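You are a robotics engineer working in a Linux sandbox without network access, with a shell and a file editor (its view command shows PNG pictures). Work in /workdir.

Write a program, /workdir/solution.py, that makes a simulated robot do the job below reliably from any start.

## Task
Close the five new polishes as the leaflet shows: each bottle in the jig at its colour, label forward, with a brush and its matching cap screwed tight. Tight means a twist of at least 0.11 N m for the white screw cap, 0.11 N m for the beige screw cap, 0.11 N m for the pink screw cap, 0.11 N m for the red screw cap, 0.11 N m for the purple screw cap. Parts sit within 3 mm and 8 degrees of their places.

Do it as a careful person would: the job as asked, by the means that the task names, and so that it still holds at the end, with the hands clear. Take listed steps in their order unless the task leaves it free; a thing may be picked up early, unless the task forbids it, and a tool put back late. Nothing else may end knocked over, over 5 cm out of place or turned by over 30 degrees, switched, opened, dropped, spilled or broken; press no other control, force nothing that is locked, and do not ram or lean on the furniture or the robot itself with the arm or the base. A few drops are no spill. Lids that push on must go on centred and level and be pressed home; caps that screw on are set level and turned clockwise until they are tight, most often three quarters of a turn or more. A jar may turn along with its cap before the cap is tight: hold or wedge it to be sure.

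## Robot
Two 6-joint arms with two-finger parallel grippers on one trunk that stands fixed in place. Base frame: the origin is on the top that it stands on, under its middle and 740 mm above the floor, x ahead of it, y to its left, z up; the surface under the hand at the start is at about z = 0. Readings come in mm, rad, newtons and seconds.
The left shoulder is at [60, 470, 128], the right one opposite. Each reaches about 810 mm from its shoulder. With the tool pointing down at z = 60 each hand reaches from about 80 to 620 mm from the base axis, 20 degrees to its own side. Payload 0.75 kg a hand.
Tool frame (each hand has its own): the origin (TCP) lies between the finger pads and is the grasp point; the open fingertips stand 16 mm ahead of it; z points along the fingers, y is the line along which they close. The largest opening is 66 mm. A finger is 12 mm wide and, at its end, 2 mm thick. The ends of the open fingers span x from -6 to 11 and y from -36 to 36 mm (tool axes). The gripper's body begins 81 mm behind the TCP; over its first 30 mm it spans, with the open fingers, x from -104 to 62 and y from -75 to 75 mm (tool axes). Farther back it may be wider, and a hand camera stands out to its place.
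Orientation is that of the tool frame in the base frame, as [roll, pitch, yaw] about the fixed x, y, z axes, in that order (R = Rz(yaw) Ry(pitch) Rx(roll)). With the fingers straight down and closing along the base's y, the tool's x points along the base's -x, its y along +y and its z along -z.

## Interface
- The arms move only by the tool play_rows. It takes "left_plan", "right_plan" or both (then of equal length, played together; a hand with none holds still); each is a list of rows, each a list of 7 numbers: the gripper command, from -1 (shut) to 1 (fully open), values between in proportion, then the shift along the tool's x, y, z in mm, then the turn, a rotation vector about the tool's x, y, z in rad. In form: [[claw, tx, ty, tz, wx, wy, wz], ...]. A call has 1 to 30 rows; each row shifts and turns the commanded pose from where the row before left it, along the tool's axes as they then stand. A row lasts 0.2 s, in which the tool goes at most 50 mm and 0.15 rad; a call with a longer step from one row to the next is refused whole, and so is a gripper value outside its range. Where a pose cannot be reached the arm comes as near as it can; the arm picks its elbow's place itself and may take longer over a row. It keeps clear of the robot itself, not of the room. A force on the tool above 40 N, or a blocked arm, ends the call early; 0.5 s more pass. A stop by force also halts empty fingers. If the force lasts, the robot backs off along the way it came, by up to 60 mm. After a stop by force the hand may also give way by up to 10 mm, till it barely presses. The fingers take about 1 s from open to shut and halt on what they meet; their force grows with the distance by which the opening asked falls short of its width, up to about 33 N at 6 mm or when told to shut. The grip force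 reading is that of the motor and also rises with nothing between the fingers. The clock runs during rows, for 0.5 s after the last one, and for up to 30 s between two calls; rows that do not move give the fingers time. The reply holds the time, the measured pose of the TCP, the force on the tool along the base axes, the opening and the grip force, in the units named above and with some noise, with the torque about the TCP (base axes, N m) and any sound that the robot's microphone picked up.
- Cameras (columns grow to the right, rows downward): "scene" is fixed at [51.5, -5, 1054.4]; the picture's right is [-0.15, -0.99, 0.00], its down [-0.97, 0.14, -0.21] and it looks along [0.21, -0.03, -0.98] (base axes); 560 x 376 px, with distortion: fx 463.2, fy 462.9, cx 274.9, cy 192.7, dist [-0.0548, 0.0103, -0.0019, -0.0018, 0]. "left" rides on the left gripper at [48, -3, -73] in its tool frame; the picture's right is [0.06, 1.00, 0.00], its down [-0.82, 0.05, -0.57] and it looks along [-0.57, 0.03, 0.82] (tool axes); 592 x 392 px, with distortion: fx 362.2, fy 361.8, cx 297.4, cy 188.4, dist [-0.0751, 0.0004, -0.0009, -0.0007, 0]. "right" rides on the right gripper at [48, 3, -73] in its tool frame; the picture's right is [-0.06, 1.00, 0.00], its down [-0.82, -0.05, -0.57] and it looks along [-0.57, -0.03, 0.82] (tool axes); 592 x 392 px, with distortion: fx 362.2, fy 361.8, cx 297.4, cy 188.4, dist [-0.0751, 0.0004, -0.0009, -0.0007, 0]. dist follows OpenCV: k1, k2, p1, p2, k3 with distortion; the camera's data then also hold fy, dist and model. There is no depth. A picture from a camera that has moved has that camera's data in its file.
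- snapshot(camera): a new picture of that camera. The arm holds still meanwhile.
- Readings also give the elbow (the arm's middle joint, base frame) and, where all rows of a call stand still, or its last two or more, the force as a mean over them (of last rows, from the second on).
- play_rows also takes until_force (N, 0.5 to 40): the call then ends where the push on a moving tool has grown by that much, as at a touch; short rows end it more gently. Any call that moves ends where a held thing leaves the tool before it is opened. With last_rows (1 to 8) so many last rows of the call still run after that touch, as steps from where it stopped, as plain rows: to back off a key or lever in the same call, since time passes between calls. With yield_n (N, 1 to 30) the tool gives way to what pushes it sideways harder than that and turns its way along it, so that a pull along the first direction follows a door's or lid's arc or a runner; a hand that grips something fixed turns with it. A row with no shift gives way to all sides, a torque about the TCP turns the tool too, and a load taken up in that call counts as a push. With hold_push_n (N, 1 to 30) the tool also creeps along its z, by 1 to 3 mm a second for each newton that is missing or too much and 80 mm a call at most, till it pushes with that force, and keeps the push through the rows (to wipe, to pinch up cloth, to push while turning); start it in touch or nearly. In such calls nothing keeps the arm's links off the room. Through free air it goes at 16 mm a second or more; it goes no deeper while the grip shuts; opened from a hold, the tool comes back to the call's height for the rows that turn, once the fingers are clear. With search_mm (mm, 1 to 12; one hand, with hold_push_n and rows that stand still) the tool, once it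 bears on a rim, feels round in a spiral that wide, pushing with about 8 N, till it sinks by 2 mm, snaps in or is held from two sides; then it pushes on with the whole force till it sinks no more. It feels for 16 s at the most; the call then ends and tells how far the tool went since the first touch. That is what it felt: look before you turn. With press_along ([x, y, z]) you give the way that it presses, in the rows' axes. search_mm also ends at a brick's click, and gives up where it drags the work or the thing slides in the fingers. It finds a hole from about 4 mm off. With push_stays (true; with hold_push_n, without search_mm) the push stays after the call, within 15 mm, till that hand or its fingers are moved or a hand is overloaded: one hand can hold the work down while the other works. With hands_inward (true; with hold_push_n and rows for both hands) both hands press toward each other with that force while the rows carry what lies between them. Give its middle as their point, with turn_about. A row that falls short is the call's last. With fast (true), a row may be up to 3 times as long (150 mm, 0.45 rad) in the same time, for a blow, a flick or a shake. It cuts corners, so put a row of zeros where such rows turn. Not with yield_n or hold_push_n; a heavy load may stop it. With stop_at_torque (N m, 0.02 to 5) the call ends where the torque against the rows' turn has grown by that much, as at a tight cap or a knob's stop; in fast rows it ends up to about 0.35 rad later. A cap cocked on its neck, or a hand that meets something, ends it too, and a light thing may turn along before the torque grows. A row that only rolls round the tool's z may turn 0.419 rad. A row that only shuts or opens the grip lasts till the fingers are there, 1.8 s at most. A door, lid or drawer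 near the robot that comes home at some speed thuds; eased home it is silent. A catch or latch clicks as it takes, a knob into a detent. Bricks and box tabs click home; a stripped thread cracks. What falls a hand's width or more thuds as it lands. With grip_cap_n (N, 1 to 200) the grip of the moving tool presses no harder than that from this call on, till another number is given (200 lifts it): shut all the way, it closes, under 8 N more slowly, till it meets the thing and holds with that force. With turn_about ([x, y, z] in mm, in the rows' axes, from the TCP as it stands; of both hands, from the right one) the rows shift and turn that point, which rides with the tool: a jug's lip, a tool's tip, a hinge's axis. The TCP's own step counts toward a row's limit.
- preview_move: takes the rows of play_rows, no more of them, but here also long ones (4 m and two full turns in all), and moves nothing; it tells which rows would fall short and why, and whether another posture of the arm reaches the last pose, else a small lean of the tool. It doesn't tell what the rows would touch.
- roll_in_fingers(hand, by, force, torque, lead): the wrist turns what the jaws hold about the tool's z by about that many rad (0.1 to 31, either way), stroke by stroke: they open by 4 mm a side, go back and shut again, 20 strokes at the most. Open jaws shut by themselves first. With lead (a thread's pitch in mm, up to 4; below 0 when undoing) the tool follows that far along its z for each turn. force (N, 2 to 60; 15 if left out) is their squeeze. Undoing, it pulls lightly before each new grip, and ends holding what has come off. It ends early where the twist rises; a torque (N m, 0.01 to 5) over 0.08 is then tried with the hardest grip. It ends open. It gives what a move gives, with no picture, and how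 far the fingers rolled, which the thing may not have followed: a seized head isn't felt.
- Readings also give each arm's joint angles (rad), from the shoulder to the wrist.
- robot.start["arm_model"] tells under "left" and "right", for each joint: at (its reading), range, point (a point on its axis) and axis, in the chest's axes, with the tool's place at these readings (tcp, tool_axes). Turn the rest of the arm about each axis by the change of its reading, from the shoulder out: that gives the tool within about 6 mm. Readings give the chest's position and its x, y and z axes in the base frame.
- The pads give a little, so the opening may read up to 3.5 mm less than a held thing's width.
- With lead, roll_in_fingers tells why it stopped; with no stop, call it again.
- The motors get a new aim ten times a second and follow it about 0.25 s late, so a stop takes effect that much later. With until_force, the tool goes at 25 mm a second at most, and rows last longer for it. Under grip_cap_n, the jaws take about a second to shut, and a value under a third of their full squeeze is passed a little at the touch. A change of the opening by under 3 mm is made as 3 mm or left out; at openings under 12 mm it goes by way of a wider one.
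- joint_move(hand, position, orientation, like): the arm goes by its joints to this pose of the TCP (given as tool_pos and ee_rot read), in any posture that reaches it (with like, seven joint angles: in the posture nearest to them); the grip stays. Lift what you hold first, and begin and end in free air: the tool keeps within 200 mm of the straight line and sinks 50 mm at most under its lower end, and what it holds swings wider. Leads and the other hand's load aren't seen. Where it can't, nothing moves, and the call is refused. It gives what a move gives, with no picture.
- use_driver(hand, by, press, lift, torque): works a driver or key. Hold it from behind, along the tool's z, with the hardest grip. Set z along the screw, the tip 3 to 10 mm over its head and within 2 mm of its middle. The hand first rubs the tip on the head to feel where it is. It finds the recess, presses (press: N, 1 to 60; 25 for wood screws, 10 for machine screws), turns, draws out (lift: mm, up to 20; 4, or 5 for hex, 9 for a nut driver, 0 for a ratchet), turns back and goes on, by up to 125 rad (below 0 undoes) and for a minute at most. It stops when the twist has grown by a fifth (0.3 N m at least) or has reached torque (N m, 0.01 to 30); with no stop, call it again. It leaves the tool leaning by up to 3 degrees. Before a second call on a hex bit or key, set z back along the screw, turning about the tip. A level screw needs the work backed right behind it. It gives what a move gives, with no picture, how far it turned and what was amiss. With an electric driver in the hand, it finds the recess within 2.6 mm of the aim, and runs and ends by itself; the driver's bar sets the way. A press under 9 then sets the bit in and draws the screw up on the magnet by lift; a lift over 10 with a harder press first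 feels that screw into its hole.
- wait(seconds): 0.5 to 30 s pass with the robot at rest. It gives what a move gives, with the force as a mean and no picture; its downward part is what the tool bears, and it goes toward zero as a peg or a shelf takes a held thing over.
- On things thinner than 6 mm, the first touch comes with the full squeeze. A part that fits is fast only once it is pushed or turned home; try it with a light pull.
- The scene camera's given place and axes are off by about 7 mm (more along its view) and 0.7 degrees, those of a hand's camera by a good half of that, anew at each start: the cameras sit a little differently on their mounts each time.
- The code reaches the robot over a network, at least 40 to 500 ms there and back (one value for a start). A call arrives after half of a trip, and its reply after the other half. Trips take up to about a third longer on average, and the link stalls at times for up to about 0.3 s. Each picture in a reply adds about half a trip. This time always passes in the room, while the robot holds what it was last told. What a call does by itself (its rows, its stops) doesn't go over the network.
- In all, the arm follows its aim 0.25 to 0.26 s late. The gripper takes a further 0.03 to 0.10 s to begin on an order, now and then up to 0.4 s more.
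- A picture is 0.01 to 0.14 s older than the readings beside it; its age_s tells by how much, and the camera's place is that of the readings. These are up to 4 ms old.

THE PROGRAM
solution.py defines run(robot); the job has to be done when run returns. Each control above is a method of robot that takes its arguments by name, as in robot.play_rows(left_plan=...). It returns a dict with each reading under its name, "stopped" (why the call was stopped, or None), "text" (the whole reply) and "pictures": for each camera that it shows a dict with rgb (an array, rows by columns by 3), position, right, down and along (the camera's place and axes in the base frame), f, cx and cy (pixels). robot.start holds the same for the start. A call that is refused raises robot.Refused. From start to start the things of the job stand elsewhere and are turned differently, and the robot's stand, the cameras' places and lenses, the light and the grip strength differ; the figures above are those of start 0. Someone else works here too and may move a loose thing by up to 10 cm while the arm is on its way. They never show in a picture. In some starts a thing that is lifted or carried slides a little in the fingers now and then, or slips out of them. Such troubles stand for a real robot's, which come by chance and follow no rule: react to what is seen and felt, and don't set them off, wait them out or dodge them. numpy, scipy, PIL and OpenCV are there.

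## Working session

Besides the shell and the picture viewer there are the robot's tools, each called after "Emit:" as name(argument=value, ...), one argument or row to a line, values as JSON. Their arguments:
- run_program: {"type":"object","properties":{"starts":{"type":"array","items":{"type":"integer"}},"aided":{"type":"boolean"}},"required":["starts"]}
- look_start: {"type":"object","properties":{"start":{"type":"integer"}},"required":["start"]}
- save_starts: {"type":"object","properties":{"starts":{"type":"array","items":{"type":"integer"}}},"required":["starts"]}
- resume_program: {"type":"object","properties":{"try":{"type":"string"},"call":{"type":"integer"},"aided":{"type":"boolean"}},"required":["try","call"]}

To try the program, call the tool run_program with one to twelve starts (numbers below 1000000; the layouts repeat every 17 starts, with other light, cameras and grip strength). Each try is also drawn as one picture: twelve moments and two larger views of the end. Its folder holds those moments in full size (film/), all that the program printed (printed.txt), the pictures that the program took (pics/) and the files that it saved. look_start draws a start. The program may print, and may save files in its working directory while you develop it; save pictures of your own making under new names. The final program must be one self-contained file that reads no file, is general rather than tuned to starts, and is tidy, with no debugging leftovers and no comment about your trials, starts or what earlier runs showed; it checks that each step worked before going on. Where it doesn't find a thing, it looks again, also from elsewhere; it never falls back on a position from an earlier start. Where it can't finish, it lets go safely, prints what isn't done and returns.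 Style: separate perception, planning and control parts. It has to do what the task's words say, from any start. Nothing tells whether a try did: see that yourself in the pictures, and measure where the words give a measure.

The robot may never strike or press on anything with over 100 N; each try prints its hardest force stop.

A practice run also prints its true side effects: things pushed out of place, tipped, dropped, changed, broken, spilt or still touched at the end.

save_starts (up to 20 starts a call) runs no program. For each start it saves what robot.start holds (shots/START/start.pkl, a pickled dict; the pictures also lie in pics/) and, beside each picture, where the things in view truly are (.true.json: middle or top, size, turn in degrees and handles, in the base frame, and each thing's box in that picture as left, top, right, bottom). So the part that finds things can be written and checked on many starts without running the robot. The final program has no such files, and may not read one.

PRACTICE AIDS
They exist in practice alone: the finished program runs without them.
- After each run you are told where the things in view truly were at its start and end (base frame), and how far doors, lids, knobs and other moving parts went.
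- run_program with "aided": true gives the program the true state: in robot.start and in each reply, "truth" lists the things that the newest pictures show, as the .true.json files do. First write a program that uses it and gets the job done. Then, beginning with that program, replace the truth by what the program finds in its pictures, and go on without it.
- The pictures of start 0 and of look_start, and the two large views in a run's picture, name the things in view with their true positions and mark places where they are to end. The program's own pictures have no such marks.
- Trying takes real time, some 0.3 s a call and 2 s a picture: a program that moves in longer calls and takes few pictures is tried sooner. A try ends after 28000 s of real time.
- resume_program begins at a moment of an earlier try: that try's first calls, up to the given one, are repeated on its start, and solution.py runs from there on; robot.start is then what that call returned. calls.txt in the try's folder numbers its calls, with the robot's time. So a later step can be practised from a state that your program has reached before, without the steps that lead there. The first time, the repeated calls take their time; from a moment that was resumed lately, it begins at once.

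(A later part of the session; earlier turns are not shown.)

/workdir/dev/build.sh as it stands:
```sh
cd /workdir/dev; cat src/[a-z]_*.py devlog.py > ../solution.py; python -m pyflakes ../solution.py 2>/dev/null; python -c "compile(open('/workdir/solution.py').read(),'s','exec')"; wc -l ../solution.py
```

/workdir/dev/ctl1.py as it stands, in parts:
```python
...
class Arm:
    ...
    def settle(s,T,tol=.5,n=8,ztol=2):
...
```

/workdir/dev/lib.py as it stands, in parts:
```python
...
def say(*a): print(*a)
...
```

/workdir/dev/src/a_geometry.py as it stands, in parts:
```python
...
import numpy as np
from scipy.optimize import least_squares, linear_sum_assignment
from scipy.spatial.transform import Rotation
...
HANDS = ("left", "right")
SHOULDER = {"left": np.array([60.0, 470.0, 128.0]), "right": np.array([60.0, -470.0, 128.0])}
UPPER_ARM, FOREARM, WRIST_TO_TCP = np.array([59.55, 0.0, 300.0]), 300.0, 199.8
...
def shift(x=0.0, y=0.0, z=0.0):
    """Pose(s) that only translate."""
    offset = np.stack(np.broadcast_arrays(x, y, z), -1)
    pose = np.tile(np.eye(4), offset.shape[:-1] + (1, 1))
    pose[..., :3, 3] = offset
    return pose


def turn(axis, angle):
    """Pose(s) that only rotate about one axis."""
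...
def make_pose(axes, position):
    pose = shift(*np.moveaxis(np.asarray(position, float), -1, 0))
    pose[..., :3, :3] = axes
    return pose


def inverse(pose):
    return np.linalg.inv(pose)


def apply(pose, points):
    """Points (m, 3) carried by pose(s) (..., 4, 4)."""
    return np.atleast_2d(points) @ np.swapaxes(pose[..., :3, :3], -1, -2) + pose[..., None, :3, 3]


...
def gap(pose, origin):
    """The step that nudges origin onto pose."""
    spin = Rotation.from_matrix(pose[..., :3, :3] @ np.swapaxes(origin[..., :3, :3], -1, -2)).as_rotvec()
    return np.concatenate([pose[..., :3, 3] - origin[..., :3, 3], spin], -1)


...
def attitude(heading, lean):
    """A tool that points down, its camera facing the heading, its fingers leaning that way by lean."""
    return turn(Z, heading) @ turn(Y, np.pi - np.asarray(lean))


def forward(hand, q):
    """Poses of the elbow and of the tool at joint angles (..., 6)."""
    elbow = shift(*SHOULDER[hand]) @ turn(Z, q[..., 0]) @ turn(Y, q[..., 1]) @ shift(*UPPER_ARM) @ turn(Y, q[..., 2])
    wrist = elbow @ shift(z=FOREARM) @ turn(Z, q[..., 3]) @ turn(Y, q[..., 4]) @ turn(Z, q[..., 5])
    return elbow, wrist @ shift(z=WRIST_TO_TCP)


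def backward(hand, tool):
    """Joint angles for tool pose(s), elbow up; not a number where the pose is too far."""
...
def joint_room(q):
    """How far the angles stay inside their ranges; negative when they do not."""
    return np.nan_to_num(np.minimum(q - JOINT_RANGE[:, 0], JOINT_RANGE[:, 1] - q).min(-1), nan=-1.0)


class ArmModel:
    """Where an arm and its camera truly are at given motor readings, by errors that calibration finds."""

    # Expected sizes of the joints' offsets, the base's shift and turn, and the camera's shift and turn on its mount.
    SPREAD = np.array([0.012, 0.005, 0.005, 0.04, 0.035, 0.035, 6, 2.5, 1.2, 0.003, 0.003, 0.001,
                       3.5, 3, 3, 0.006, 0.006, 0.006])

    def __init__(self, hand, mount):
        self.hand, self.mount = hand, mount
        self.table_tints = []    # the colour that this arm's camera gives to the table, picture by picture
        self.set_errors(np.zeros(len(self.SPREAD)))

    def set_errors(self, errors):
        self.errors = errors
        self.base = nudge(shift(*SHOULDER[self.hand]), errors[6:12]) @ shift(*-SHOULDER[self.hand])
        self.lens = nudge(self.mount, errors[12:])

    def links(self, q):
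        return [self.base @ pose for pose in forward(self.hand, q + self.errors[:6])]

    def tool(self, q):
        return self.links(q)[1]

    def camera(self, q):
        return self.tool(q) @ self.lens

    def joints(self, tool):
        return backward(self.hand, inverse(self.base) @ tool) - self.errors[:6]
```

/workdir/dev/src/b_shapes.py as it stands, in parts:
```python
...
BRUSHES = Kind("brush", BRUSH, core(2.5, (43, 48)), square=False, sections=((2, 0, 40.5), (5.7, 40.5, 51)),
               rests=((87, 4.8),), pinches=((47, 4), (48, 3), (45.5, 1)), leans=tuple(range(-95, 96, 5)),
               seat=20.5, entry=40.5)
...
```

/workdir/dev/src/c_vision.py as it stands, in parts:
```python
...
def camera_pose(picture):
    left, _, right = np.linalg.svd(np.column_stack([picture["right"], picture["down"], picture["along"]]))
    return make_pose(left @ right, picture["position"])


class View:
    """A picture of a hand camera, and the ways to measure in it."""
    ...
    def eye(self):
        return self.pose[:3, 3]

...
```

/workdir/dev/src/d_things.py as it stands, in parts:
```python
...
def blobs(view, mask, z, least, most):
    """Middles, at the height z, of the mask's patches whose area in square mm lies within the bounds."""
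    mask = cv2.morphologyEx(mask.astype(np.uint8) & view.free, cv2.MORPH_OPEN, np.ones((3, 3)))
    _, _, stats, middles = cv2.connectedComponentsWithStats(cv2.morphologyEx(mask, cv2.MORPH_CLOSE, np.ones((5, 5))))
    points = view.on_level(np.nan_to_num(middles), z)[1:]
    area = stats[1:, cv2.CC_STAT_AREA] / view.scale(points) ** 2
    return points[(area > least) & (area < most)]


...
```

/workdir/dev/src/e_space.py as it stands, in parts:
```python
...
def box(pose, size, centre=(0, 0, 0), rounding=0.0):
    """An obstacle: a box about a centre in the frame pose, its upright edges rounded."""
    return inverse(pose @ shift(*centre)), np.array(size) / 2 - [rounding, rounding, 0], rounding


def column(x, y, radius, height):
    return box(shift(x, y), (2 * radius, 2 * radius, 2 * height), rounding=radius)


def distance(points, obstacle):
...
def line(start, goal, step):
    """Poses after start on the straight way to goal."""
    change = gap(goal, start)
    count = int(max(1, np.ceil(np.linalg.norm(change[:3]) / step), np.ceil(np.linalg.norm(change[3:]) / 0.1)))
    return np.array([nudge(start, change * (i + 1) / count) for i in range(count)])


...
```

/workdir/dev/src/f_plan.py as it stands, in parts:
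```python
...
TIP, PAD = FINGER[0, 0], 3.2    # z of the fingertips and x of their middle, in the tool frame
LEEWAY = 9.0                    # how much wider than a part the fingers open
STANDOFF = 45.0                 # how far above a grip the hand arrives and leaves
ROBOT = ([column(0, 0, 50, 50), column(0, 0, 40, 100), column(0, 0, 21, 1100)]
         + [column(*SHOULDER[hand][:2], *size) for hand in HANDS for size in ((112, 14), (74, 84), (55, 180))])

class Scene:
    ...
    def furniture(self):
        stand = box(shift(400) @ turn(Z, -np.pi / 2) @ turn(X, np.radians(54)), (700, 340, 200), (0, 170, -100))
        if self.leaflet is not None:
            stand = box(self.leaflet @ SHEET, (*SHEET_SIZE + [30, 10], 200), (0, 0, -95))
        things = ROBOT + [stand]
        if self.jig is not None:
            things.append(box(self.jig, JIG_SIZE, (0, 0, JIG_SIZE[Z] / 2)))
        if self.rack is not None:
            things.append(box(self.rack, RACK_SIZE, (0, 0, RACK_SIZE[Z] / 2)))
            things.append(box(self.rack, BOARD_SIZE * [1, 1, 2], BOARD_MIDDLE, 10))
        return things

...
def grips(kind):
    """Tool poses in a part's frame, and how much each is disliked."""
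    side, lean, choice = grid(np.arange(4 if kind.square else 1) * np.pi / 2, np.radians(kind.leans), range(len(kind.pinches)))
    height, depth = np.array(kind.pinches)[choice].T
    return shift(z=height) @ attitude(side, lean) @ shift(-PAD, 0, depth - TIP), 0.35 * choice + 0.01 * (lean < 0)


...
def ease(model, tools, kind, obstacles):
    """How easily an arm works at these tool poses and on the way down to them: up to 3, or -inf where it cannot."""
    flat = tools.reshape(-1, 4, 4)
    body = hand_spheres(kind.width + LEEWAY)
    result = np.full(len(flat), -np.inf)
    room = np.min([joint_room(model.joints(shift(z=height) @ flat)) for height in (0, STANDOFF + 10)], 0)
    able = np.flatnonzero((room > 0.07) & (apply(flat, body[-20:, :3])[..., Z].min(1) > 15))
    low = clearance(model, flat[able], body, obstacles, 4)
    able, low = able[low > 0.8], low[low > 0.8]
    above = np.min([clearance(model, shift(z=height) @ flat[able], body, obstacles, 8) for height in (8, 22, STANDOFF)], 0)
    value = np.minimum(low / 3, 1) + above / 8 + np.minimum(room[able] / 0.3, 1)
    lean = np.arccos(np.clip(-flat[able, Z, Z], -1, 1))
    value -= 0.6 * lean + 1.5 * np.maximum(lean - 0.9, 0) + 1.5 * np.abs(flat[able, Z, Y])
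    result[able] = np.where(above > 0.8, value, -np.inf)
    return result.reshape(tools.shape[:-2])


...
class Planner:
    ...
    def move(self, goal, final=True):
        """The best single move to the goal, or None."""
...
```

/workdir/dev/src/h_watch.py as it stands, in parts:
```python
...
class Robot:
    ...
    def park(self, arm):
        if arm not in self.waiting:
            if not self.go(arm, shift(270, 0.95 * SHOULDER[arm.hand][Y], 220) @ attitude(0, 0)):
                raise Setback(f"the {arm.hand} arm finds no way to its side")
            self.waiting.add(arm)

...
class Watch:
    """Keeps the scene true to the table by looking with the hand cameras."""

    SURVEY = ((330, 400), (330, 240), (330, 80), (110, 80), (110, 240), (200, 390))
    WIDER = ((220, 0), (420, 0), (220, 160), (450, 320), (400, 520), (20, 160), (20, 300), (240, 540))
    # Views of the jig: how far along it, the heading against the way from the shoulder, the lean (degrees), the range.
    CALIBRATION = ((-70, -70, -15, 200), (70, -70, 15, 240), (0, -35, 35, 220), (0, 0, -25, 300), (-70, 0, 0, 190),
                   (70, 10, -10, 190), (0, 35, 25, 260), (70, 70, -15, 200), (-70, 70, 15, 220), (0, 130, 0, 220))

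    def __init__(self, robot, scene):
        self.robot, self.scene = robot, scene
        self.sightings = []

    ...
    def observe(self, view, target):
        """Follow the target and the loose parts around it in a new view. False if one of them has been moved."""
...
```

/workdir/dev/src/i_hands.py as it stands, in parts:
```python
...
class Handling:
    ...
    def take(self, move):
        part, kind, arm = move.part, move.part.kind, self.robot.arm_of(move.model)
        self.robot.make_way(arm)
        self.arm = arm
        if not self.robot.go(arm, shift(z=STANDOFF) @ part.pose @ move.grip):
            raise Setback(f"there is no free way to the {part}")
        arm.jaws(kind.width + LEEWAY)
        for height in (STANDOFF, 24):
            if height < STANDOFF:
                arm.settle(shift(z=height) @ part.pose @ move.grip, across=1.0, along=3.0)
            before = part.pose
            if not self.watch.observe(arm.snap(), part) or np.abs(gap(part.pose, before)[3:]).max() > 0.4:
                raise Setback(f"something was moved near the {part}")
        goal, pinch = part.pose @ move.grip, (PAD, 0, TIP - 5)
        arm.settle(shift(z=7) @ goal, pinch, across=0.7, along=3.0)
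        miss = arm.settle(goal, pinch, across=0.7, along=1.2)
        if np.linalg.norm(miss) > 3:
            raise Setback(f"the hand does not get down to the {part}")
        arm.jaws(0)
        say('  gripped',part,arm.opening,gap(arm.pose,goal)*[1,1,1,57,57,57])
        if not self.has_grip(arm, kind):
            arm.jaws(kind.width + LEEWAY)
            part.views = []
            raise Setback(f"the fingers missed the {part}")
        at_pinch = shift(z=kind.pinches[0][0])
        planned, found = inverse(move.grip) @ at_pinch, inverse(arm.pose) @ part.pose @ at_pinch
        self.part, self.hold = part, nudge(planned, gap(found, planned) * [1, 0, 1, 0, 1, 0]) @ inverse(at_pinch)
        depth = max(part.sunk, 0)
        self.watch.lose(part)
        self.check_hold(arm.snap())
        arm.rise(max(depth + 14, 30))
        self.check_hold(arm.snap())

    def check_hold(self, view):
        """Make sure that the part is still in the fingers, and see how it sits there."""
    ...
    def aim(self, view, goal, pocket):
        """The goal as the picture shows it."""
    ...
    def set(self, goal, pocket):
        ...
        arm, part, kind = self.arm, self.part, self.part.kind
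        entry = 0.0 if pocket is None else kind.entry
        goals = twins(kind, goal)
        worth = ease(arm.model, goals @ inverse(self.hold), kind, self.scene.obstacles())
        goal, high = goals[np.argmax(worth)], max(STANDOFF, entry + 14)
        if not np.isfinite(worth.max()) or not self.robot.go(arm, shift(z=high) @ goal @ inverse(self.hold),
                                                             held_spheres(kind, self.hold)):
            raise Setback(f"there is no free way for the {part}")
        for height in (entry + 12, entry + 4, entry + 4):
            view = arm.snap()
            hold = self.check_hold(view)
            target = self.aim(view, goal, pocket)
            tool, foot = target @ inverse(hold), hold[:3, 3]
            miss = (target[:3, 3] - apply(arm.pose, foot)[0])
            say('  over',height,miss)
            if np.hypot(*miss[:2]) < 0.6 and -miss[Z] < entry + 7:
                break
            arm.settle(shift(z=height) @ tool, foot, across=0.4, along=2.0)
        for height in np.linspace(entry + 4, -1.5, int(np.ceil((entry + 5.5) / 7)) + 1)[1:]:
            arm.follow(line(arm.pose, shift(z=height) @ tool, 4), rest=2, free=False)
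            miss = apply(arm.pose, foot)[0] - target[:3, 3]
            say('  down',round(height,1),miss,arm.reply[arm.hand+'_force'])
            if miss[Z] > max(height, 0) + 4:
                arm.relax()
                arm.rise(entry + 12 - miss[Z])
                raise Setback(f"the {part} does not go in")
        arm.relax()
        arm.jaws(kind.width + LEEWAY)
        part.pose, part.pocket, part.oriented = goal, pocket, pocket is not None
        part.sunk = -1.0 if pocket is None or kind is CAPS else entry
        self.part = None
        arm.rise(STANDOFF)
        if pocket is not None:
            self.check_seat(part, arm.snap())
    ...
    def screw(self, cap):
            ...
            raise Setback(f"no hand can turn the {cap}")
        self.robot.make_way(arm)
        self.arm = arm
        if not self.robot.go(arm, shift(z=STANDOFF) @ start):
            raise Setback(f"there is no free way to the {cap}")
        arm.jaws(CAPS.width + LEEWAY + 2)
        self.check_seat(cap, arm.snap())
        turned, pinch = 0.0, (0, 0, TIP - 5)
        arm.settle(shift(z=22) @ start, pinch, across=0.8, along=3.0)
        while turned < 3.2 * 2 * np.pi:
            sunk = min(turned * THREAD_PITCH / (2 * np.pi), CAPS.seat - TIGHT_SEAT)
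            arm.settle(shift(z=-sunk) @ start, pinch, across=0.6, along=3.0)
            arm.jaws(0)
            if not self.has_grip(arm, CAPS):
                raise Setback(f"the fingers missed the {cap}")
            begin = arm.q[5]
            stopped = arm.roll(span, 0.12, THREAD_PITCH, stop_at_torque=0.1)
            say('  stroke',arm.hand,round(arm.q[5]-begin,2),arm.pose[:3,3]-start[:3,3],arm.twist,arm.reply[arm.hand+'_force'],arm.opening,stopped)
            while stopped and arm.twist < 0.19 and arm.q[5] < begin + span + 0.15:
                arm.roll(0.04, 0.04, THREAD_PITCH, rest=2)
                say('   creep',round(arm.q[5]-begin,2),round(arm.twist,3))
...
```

```bash
cd /workdir/dev; cat > src/g_arm.py <<'E'


# ======================================================================================================================
# Control: one arm
# ======================================================================================================================

class Setback(Exception):
    """A step did not go as planned; the job looks again and tries anew."""


class Arm:
    """Moves one hand to true poses, making up for the friction in its joints."""

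    STIR = np.array([0.001, 0.003, 0.002, 0.002, 0.002, 0.003])     # smaller steps do not count as a joint's motion
    LEEWAYS = np.array([0.15, 0.15, 1.2, 0.014, 0.014, 0.014])      # shifts and turns that matter equally when steering
    TOUCH = 7.0                                                     # N; friction alone reads as less than this

    def __init__(self, robot, hand):
        self.robot, self.hand, self.reply = robot, hand, robot.start
        self.model = ArmModel(hand, inverse(self.read_pose()) @ camera_pose(robot.start["pictures"][hand]))
        self.aim = self.q               # where the joints are told to be
        self.trend = np.zeros(6)        # the way each joint went last
        self.driven = np.zeros(6, bool)
        self.width = self.opening

    def read_pose(self):
        axes = Rotation.from_euler("xyz", self.reply[self.hand + "_ee_rot"]).as_matrix()
        return make_pose(axes, self.reply[self.hand + "_tool_pos"])

    @property
    def q(self):
        return backward(self.hand, self.read_pose())

    @property
    def pose(self):
        return self.model.tool(self.q)

    @property
    def opening(self):
        return self.reply[self.hand + "_opening"]

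    @property
    def push(self):
        """The force in N with which the hand presses down."""
        return self.reply.get(self.hand + "_mean force", self.reply[self.hand + "_force"])[Z]

    @property
    def twist(self):
        """The torque in N m that the wrist exerts about the tool's axis."""
        return -float(np.dot(self.reply[self.hand + "_moment"], self.read_pose()[:3, Z]))

    def play(self, steps, rest=0, **options):
        """Play rows (shift and turn in the tool's axes) and some still ones; return why they stopped, if they did."""
        claw = float(np.clip(self.width / 33 - 1, -1, 1))
        rows = [[claw, *map(float, step)] for step in list(steps) + [np.zeros(6)] * rest]
        for first in range(0, len(rows), 30):
            try:
                self.reply = self.robot.play_rows(**{self.hand + "_plan": rows[first:first + 30]}, **options)
            except self.robot.Refused as refusal:
                self.aim = self.q
                raise Setback(f"a move was refused: {refusal}") from None
            if self.reply["stopped"] or "out of reach" in self.reply["text"]:
                self.aim = self.q
                return self.reply["stopped"] or "out of reach"
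        return None

    def command(self, aims, rest):
        """Send the joints' aims through these values, the first of which is the present one."""
        poses = forward(self.hand, np.array(aims))[1]
        steps = gap(inverse(poses[:-1]) @ poses[1:], np.eye(4))
        parts = np.ceil(np.maximum(np.linalg.norm(steps[:, :3], axis=1) / 49, np.linalg.norm(steps[:, 3:], axis=1) / 0.148))
        if parts.max() > 1:
            finer = [np.linspace(a, b, int(max(n, 1)) + 1)[1:] for a, b, n in zip(aims, aims[1:], parts)]
            return self.command([aims[0], *np.vstack(finer)], rest)
        self.aim = aims[-1]
        stopped = self.play(steps, rest)
        if stopped:
            raise Setback(f"the {self.hand} arm was stopped: {stopped}")

    def drive(self, targets, rest):
        """Go through joint angles, each joint's aim leading it by as much as its friction takes."""
        if np.isnan(targets).any():
            raise Setback("a pose is out of reach")
        before, aims = self.q, [self.aim]
        lead, self.driven = self.aim - before, np.zeros(6, bool)
        for q in targets:
            moves = np.abs(q - before) > self.STIR
            self.trend, before = np.where(moves, np.sign(q - before), self.trend), np.where(moves, q, before)
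            self.driven |= moves
            lead = np.where(self.driven, self.trend * slack(q), lead)
            aims.append(q + lead)
        self.command(aims, rest)

    def learn(self):
        """After a move through free air, take what friction does not explain for an offset of the joints."""
        q = self.q
        lead = self.aim - q
        self.aim = q + np.clip(lead + 0.7 * self.driven * (self.trend * slack(q) - lead), -slack(q), slack(q))

    def follow(self, path, rest=2):
        """Go through true tool poses in free air."""
        self.drive(self.model.joints(np.asarray(path)), rest)
        self.learn()

    def steer(self, goal, point):
        """Step toward a goal so that a point of the tool gets to its place.

        Shoulder and elbow are hard to reverse by a known amount, so a slight tilt of the wrist is preferred to that.
        """
        q, exact = self.q, self.model.joints(goal)
        if not np.isnan(exact).any():
            effect = gap(self.model.tool(exact + 1e-4 * np.eye(6)) @ shift(*point), goal @ shift(*point)) / 1e-4
            effect, heavy = effect.T / self.LEEWAYS[:, None], self.trend * [0, 1, 1, 0, 0, 0]
            onward = lsq_linear(effect, effect @ (exact - q), (np.where(heavy > 0, 0, -1), np.where(heavy < 0, 0, 1)), "bvls")
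            if onward.cost < 1.0:
                exact = q + onward.x
        self.drive([exact], rest=2)

    def offset(self, goal, point):
        """Where a point of the tool is, from its place in the goal."""
        return (apply(self.pose, point) - apply(goal, point))[0]

    def centre(self, goal, point, within):
        """Without changing its height, bring a point of the tool over its place in the goal."""
        trail=[]
        for tries in range(5):
            offset = self.offset(goal, point)
            trail.append(round(float(np.hypot(*offset[:2])),1))
            if np.hypot(*offset[:2]) < within * (1 + tries / 5):
                break
            self.steer(shift(z=offset[Z]) @ goal, point)
            self.learn()
        if len(trail)>1: say('   centre',trail)

    def descend(self, goal, point, until=0.0, step=6.0):
        """Lower a point of the tool straight toward its place, till it is this high over it or borne; return its height."""
        level = height = self.offset(goal, point)[Z]
        trail=[]
        while height > until + 0.9 and height - level < (2.5 if self.push > self.TOUCH else 9):
            asked = max((height - until) / np.ceil((height - until) / step), 2)
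            level -= asked
            self.steer(shift(z=level) @ goal, point)
            before, height = height, self.offset(goal, point)[Z]
            trail.append(f"{np.hypot(*self.offset(goal,point)[:2]):.1f}/{height:.1f}({height-level:+.1f},{self.push:.0f}N)")
            if before - height > asked / 2 and self.push < self.TOUCH:
                self.learn()
                level = height
        say('   descend',until,*trail,np.degrees(gap(goal,self.pose)[3:]).round(1))
        return height

    def relax(self):
        """Stop pressing on whatever the hand touches."""
        self.command([self.aim, self.q], rest=2)

    def rise(self, height):
        """Go straight up, as far as the arm reaches."""
        path = line(self.pose, shift(z=height) @ self.pose, 10)
        reached = np.cumprod(joint_room(self.model.joints(path)) > -0.05).astype(bool)
        if reached.any():
            self.follow(path[reached])

    def jaws(self, width):
        if abs(width - self.width) > 0.5:
            self.width = width
            self.play([], rest=4)

    def snap(self):
        return View(self.robot.snapshot(camera=self.hand)["pictures"][self.hand], self.model, self.opening)

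    def roll(self, angle, step, lead=0.0, rest=0, **options):
        """Turn about the tool's axis alone, advancing by the lead for each turn."""
        count = max(1, int(np.ceil(abs(angle) / step)))
        row = np.array([0, 0, lead / (2 * np.pi), 0, 0, 1]) * angle / count
        self.aim = backward(self.hand, forward(self.hand, self.aim)[1] @ shift(z=row[Z] * count) @ turn(Z, angle))
        return self.play([row] * count, rest, **options)
E
python - <<'E'
import re
def sub(f,a,b,n=1):
    s=open('src/'+f).read(); assert s.count(a)>=1,(f,a); open('src/'+f,'w').write(s.replace(a,b) if n==0 else s.replace(a,b,n))
sub('a_geometry.py','least_squares, linear_sum_assignment','least_squares, lsq_linear')
sub('a_geometry.py','''class ArmModel:''','''def slack(q):
    """How far each joint trails its aim; the shoulder's friction grows with the load of the outstretched arm."""
    reach = np.linalg.norm(UPPER_ARM) * np.sin(q[1] + np.arctan2(UPPER_ARM[X], UPPER_ARM[Z])) + FOREARM * np.sin(q[1] + q[2])
    return np.array([0.0015, 0.001 + 2.5e-5 * abs(reach), 0.005, 0.0015, 0.0015, 0.002])


class ArmModel:''')
sub('a_geometry.py','''        self.set_errors(np.zeros''','''        self.mishaps = []        # tool poses at which this arm has failed
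        self.set_errors(np.zeros''')
sub('d_things.py','''    mask = cv2.morphologyEx(mask.astype(np.uint8) & view.free, cv2.MORPH_OPEN, np.ones((3, 3)))
    _, _, stats''','''    mask = cv2.medianBlur(mask.astype(np.uint8) & view.free, 3)
    _, _, stats''')
sub('f_plan.py','''ROBOT = ([column(0, 0, 50, 50), column(0, 0, 40, 100), column(0, 0, 21, 1100)]
         + [column(*SHOULDER[hand][:2], *size) for hand in HANDS for size in ((112, 14), (74, 84), (55, 180))])''',
'''BASES = {hand: column(*SHOULDER[hand][:2], 110, 82) for hand in HANDS}
ROBOT = [column(0, 0, 50, 50), column(0, 0, 40, 100), column(0, 0, 21, 1100), *BASES.values(),
         *(column(*SHOULDER[hand][:2], 55, 180) for hand in HANDS)]''')
sub('f_plan.py','''        things = ROBOT + [stand]
''','''        right_end = -530 if self.rack is None else self.rack[Y, 3] - 355
        things = ROBOT + [stand, box(shift(690, right_end - 200), (1000, 400, 2000)), box(shift(y=805), (2000, 400, 2000))]
''')
sub('f_plan.py','''    result[able] = np.where(above > 0.8''','''    from_base = (distance(apply(flat[able], body[:, :3]), BASES[model.hand]) - body[:, 3]).min(1, initial=18)
    value -= (18 - from_base) / 12
    for mishap in model.mishaps:
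        value -= np.exp(-((gap(flat[able], mishap) / [25, 25, 25, 0.3, 0.3, 0.3]) ** 2).sum(1))
    result[able] = np.where(above > 0.8''')
sub('f_plan.py','''    return shift(z=height) @ attitude(side, lean) @ shift(-PAD, 0, depth - TIP), 0.35 * choice + 0.01 * (lean < 0)''',
'''    blind = np.clip(-lean, 0, 0.4)      # leaning this way, the camera sees little of the part's lower end
    return shift(z=height) @ attitude(side, lean) @ shift(-PAD, 0, depth - TIP), 0.35 * choice + blind * (1 if kind is BRUSHES else 0.1)''')
sub('h_watch.py','shift(270, 0.95 * SHOULDER[arm.hand][Y], 220)','shift(250, 0.93 * SHOULDER[arm.hand][Y], 220)')
sub('h_watch.py','''    SURVEY = ((330, 400), (330, 240), (330, 80), (110, 80), (110, 240), (200, 390))
    WIDER = ((220, 0), (420, 0), (220, 160), (450, 320), (400, 520), (20, 160), (20, 300), (240, 540))''',
'''    SURVEY = ((330, 390), (330, 240), (330, 80), (220, 0), (110, 80), (110, 240), (220, 160), (200, 390))
    WIDER = ((420, 0), (420, 160), (450, 320), (400, 480), (20, 160), (20, 300), (240, 500))''')
s=open('src/i_hands.py').read()
a=s.index("        for height in (STANDOFF, 24):"); b=s.index("        arm.jaws(0)\n        say('  gripped'")
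s=s[:a]+'''        pinch = (PAD, 0, TIP - 5)
        for height in (STANDOFF, 24):
            if height < STANDOFF:
                arm.descend(part.pose @ move.grip, pinch, height, step=12)
            before = part.pose
            if not self.watch.observe(arm.snap(), part) or np.abs(gap(part.pose, before)[3:]).max() > 0.4:
                raise Setback(f"something was moved near the {part}")
        goal = part.pose @ move.grip
        arm.model.mishaps.append(goal)
        arm.centre(goal, pinch, 1.5)
        if arm.descend(goal, pinch) > 3:
            raise Setback(f"the hand does not get down to the {part}")
        arm.centre(goal, pinch, 1.2)
'''+s[b:]
s=s.replace("        at_pinch = shift(z=kind.pinches[0][0])\n","        arm.model.mishaps.pop()\n        at_pinch = shift(z=kind.pinches[0][0])\n")
a=s.index("        for height in (entry + 12, entry + 4, entry + 4):"); b=s.index("        arm.relax()\n        arm.jaws(kind.width + LEEWAY)\n        part.pose, part.pocket")
s=s[:a]+'''        for height in (entry + 12, entry + 4, entry + 4):
            view = arm.snap()
            hold = self.check_hold(view)
            tool, foot = self.aim(view, goal, pocket) @ inverse(hold), hold[:3, 3]
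            offset = arm.offset(tool, foot)
            say('  over',height,offset)
            if np.hypot(*offset[:2]) < 0.8 and offset[Z] < entry + 6:
                break
            arm.descend(tool, foot, height, step=9 if height > entry + 4 else 5)
            arm.centre(tool, foot, 0.7 if height < entry + 12 else 1.5)
        left = arm.descend(tool, foot)
        if left > 3.5:
            arm.relax()
            arm.rise(entry + 12 - left)
            raise Setback(f"the {part} does not go in")
'''+s[b:]
s=s.replace("        arm.settle(shift(z=22) @ start, pinch, across=0.8, along=3.0)\n","        arm.descend(start, pinch, 16, step=10)\n        arm.centre(start, pinch, 1.0)\n")
s=s.replace("            arm.settle(shift(z=-sunk) @ start, pinch, across=0.6, along=3.0)\n","            arm.descend(start, pinch, 1 - sunk)\n            arm.centre(start, pinch, 0.7)\n")
open('src/i_hands.py','w').write(s)
E
sh build.sh; python t38.py 2>&1 | tail -30 | cut -c1-250
```

```text
1807 ../solution.py
0 l20/2.8 l10/2.9 l0/3.0 l0/3.0 l0/3.0 | r20/2.4 r-5/2.6 r0/2.9 r0/2.9 r0/2.9 | r55/2.4~5.6 r45/2.5~5.6 r50/2.5~5.6 r50/2.5~5.6 r-60/2.2~5.6 7s
1 l20/2.8 l10/2.9 l0/3.0 l0/3.0 l0/3.0 | r20/2.4 r-5/2.6 r0/2.9 r0/2.9 r0/2.9 | r50/2.5~5.6 r70/1.8~5.6 r90/1.2~5.6 r-65/2.1~5.6 r-40/2.5~5.6 7s
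2 l0/3.0 l0/3.0 l0/3.0 l0/3.0 l0/3.0 | r30/2.1 r15/2.5 r0/2.9 r0/2.9 r0/2.9 | r50/2.5~5.6 r-70/1.8~5.6 r45/2.5~5.6 r-45/2.5~5.6 [r-105/2.6]r45/2.5~5.6 10s
3 l0/3.0 l0/3.0 l0/3.0 l0/3.0 l0/3.0 | r30/2.1 r15/2.5 r0/2.9 r0/2.9 r0/2.9 | r45/2.5~5.6 r-70/1.9~5.6 r45/2.5~5.6 l50/2.5~5.6 r-60/2.2~5.6 7s
4 l0/3.0 l0/3.0 l0/3.0 l0/3.0 l0/3.0 | r5/2.7 r0/2.9 r0/2.9 r0/2.9 r0/2.9 | r-5/2.9~5.6 r75/1.6~5.6 r45/2.5~5.6 r-40/2.5~5.6 r70/1.5~4.0 9s
5 l0/3.0 l0/3.0 l0/3.0 l0/3.0 l0/3.0 | l20/2.3 l30/2.1 r20/2.4 r5/2.7 r0/2.9 | r45/2.4~5.6 r65/2.0~5.6 r45/2.5~5.6 r50/2.5~5.6 r-60/2.2~5.6 6s
6 l0/3.0 l0/3.0 l0/3.0 l0/3.0 l0/3.0 | l20/2.3 l30/2.1 r20/2.4 r5/2.7 r0/2.9 | r65/2.0~5.6 l90/1.3~5.6 r-55/2.3~5.6 r55/2.4~5.6 r-50/2.5~5.6 6s
7 l0/3.0 l0/3.0 l0/3.0 l0/3.0 l0/3.0 | l15/2.4 l25/2.3 r15/2.5 r0/2.9 r0/2.9 | r70/1.6~5.6 r55/2.4~5.6 r-70/1.8~5.6 [r-105/2.8]l45/2.5~5.6 r85/0.9~5.6 10s
8 l0/3.0 l0/3.0 l0/3.0 l0/3.0 l0/3.0 | r30/2.1 r15/2.5 r0/2.9 r0/2.9 r0/2.9 | r30/2.7~5.6 [l-100/2.9]l45/2.5~5.6 r65/2.1~5.6 r-50/2.4~5.6 [r140/2.3]l-45/2.5~5.6 13s
9 l30/2.7 l10/2.9 l0/3.0 l0/3.0 l0/3.0 | r15/2.5 r0/2.9 r0/2.9 r0/2.9 r0/2.9 | r45/2.5~5.6 r65/1.9~5.6 r45/2.5~5.6 r45/2.5~5.6 r90/0.2~5.6 6s
10 l0/3.0 l0/3.0 l0/3.0 l0/3.0 l0/3.0 | r30/2.1 r15/2.5 r0/2.9 r0/2.9 r0/2.9 | r50/2.4~5.6 r15/2.8~5.6 r-70/1.8~5.6 r-55/2.4~5.6 r75/1.6~5.6 8s
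11 r30/2.6 l-20/2.8 l10/2.9 l0/3.0 l0/3.0 | r-5/2.5 r0/2.9 r0/2.9 r0/2.9 r0/2.9 | r-55/2.3~5.6 r60/2.3~5.6 [r130/-0.1]l-50/2.5~5.6 r70/2.0~5.6 r90/1.2~5.6 11s
12 l0/3.0 l0/3.0 l0/3.0 l0/3.0 l0/3.0 | r25/2.3 r15/2.5 r0/2.9 r0/2.9 r0/2.9 | r50/2.5~5.6 r70/1.9~5.6 r45/2.5~5.6 l-65/1.8~5.6 r50/2.5~5.6 7s
13 l0/3.0 l0/3.0 l0/3.0 l0/3.0 l0/3.0 | r30/2.1 r20/2.4 r0/2.8 r0/2.9 r0/2.9 | r30/2.6~5.6 r65/2.0~5.6 r70/1.3~5.6 r-50/2.5~5.6 r45/2.5~5.6 8s
14 l10/2.9 l0/3.0 l0/3.0 l0/3.0 l0/3.0 | r15/2.5 r0/2.9 r0/2.9 r0/2.9 r0/2.9 | r45/2.5~5.6 r0/3.0~5.6 r45/2.5~5.6 r0/3.0~5.6 [r-105/2.2]l-40/2.3~5.6 12s
15 l0/3.0 l0/3.0 l0/3.0 l0/3.0 l0/3.0 | r25/2.3 r10/2.5 r0/2.9 r0/2.9 r0/2.9 | r65/2.0~5.6 r65/2.0~5.6 r90/0.1~5.6 l-55/2.4~5.6 r-65/1.9~5.6 7s
16 l0/3.0 l0/3.0 l0/3.0 l0/3.0 l0/3.0 | r30/2.1 r15/2.4 r5/2.7 r0/2.9 r0/2.9 | r65/2.1~5.6 l90/1.2~5.6 [r-100/2.9]l45/2.5~5.6 r45/2.5~5.6 r45/2.5~5.6 10s
```

```bash
cd /workdir; ls; ls dev dev/src runs | head -120; wc -l dev/src/*
```

```text
dev
pics
runs
shots
solution.py
start0
dev:
a.png
b.png
base0.py
base1.py
build.sh
cal
cal_saved.py
col.pkl
ctl1.py
devlog.py
e1.py
e2.py
e3.py
e4.py
e5.py
e6.py
ends.pkl
eng.py
exp1.py
faces.pkl
geo.py
lib.py
m0.png
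m1.png
mont.py
parts.pkl
plot.py
sight.pkl
src
t1.py
t10.py
t11.py
t12.py
t13.py
t14.py
t15.py
t16.py
t17.py
t18.py
t19.py
t2.py
t20.py
t21.py
t22.py
t23.py
t24.py
t25.py
t26.py
t27.py
t28.py
t29.py
t3.py
t30.py
t31.py
t32.py
t33.py
t34.py
t35.py
t36.py
t37.py
t38.py
t39.py
t4.py
t40.py
t41.py
t42.py
t43.py
t44.py
t5.py
t6.py
t7.py
t8.py
t9.py
truths.pkl

dev/src:
a_geometry.py
b_shapes.py
c_vision.py
d_things.py
e_space.py
f_plan.py
g_arm.py
h_watch.py
i_hands.py
j_job.py

runs:
002_start1
003_start0
004_start0
004_start5
004_start9
005_start0
006_start0
007_start0
008_start0
009_start0
010_start0
011_start0
012_start0
012_start15
013_start1
013_start11
013_start12
013_start13
013_start14
013_start16
013_start2
013_start4
013_start5
013_start7
013_start9
014_start0
014_start5
015_start0
015_start1
016_start0
  147 dev/src/a_geometry.py
  137 dev/src/b_shapes.py
  190 dev/src/c_vision.py
  290 dev/src/d_things.py
  114 dev/src/e_space.py
  198 dev/src/f_plan.py
  175 dev/src/g_arm.py
  272 dev/src/h_watch.py
  179 dev/src/i_hands.py
   80 dev/src/j_job.py
 1782 total
```

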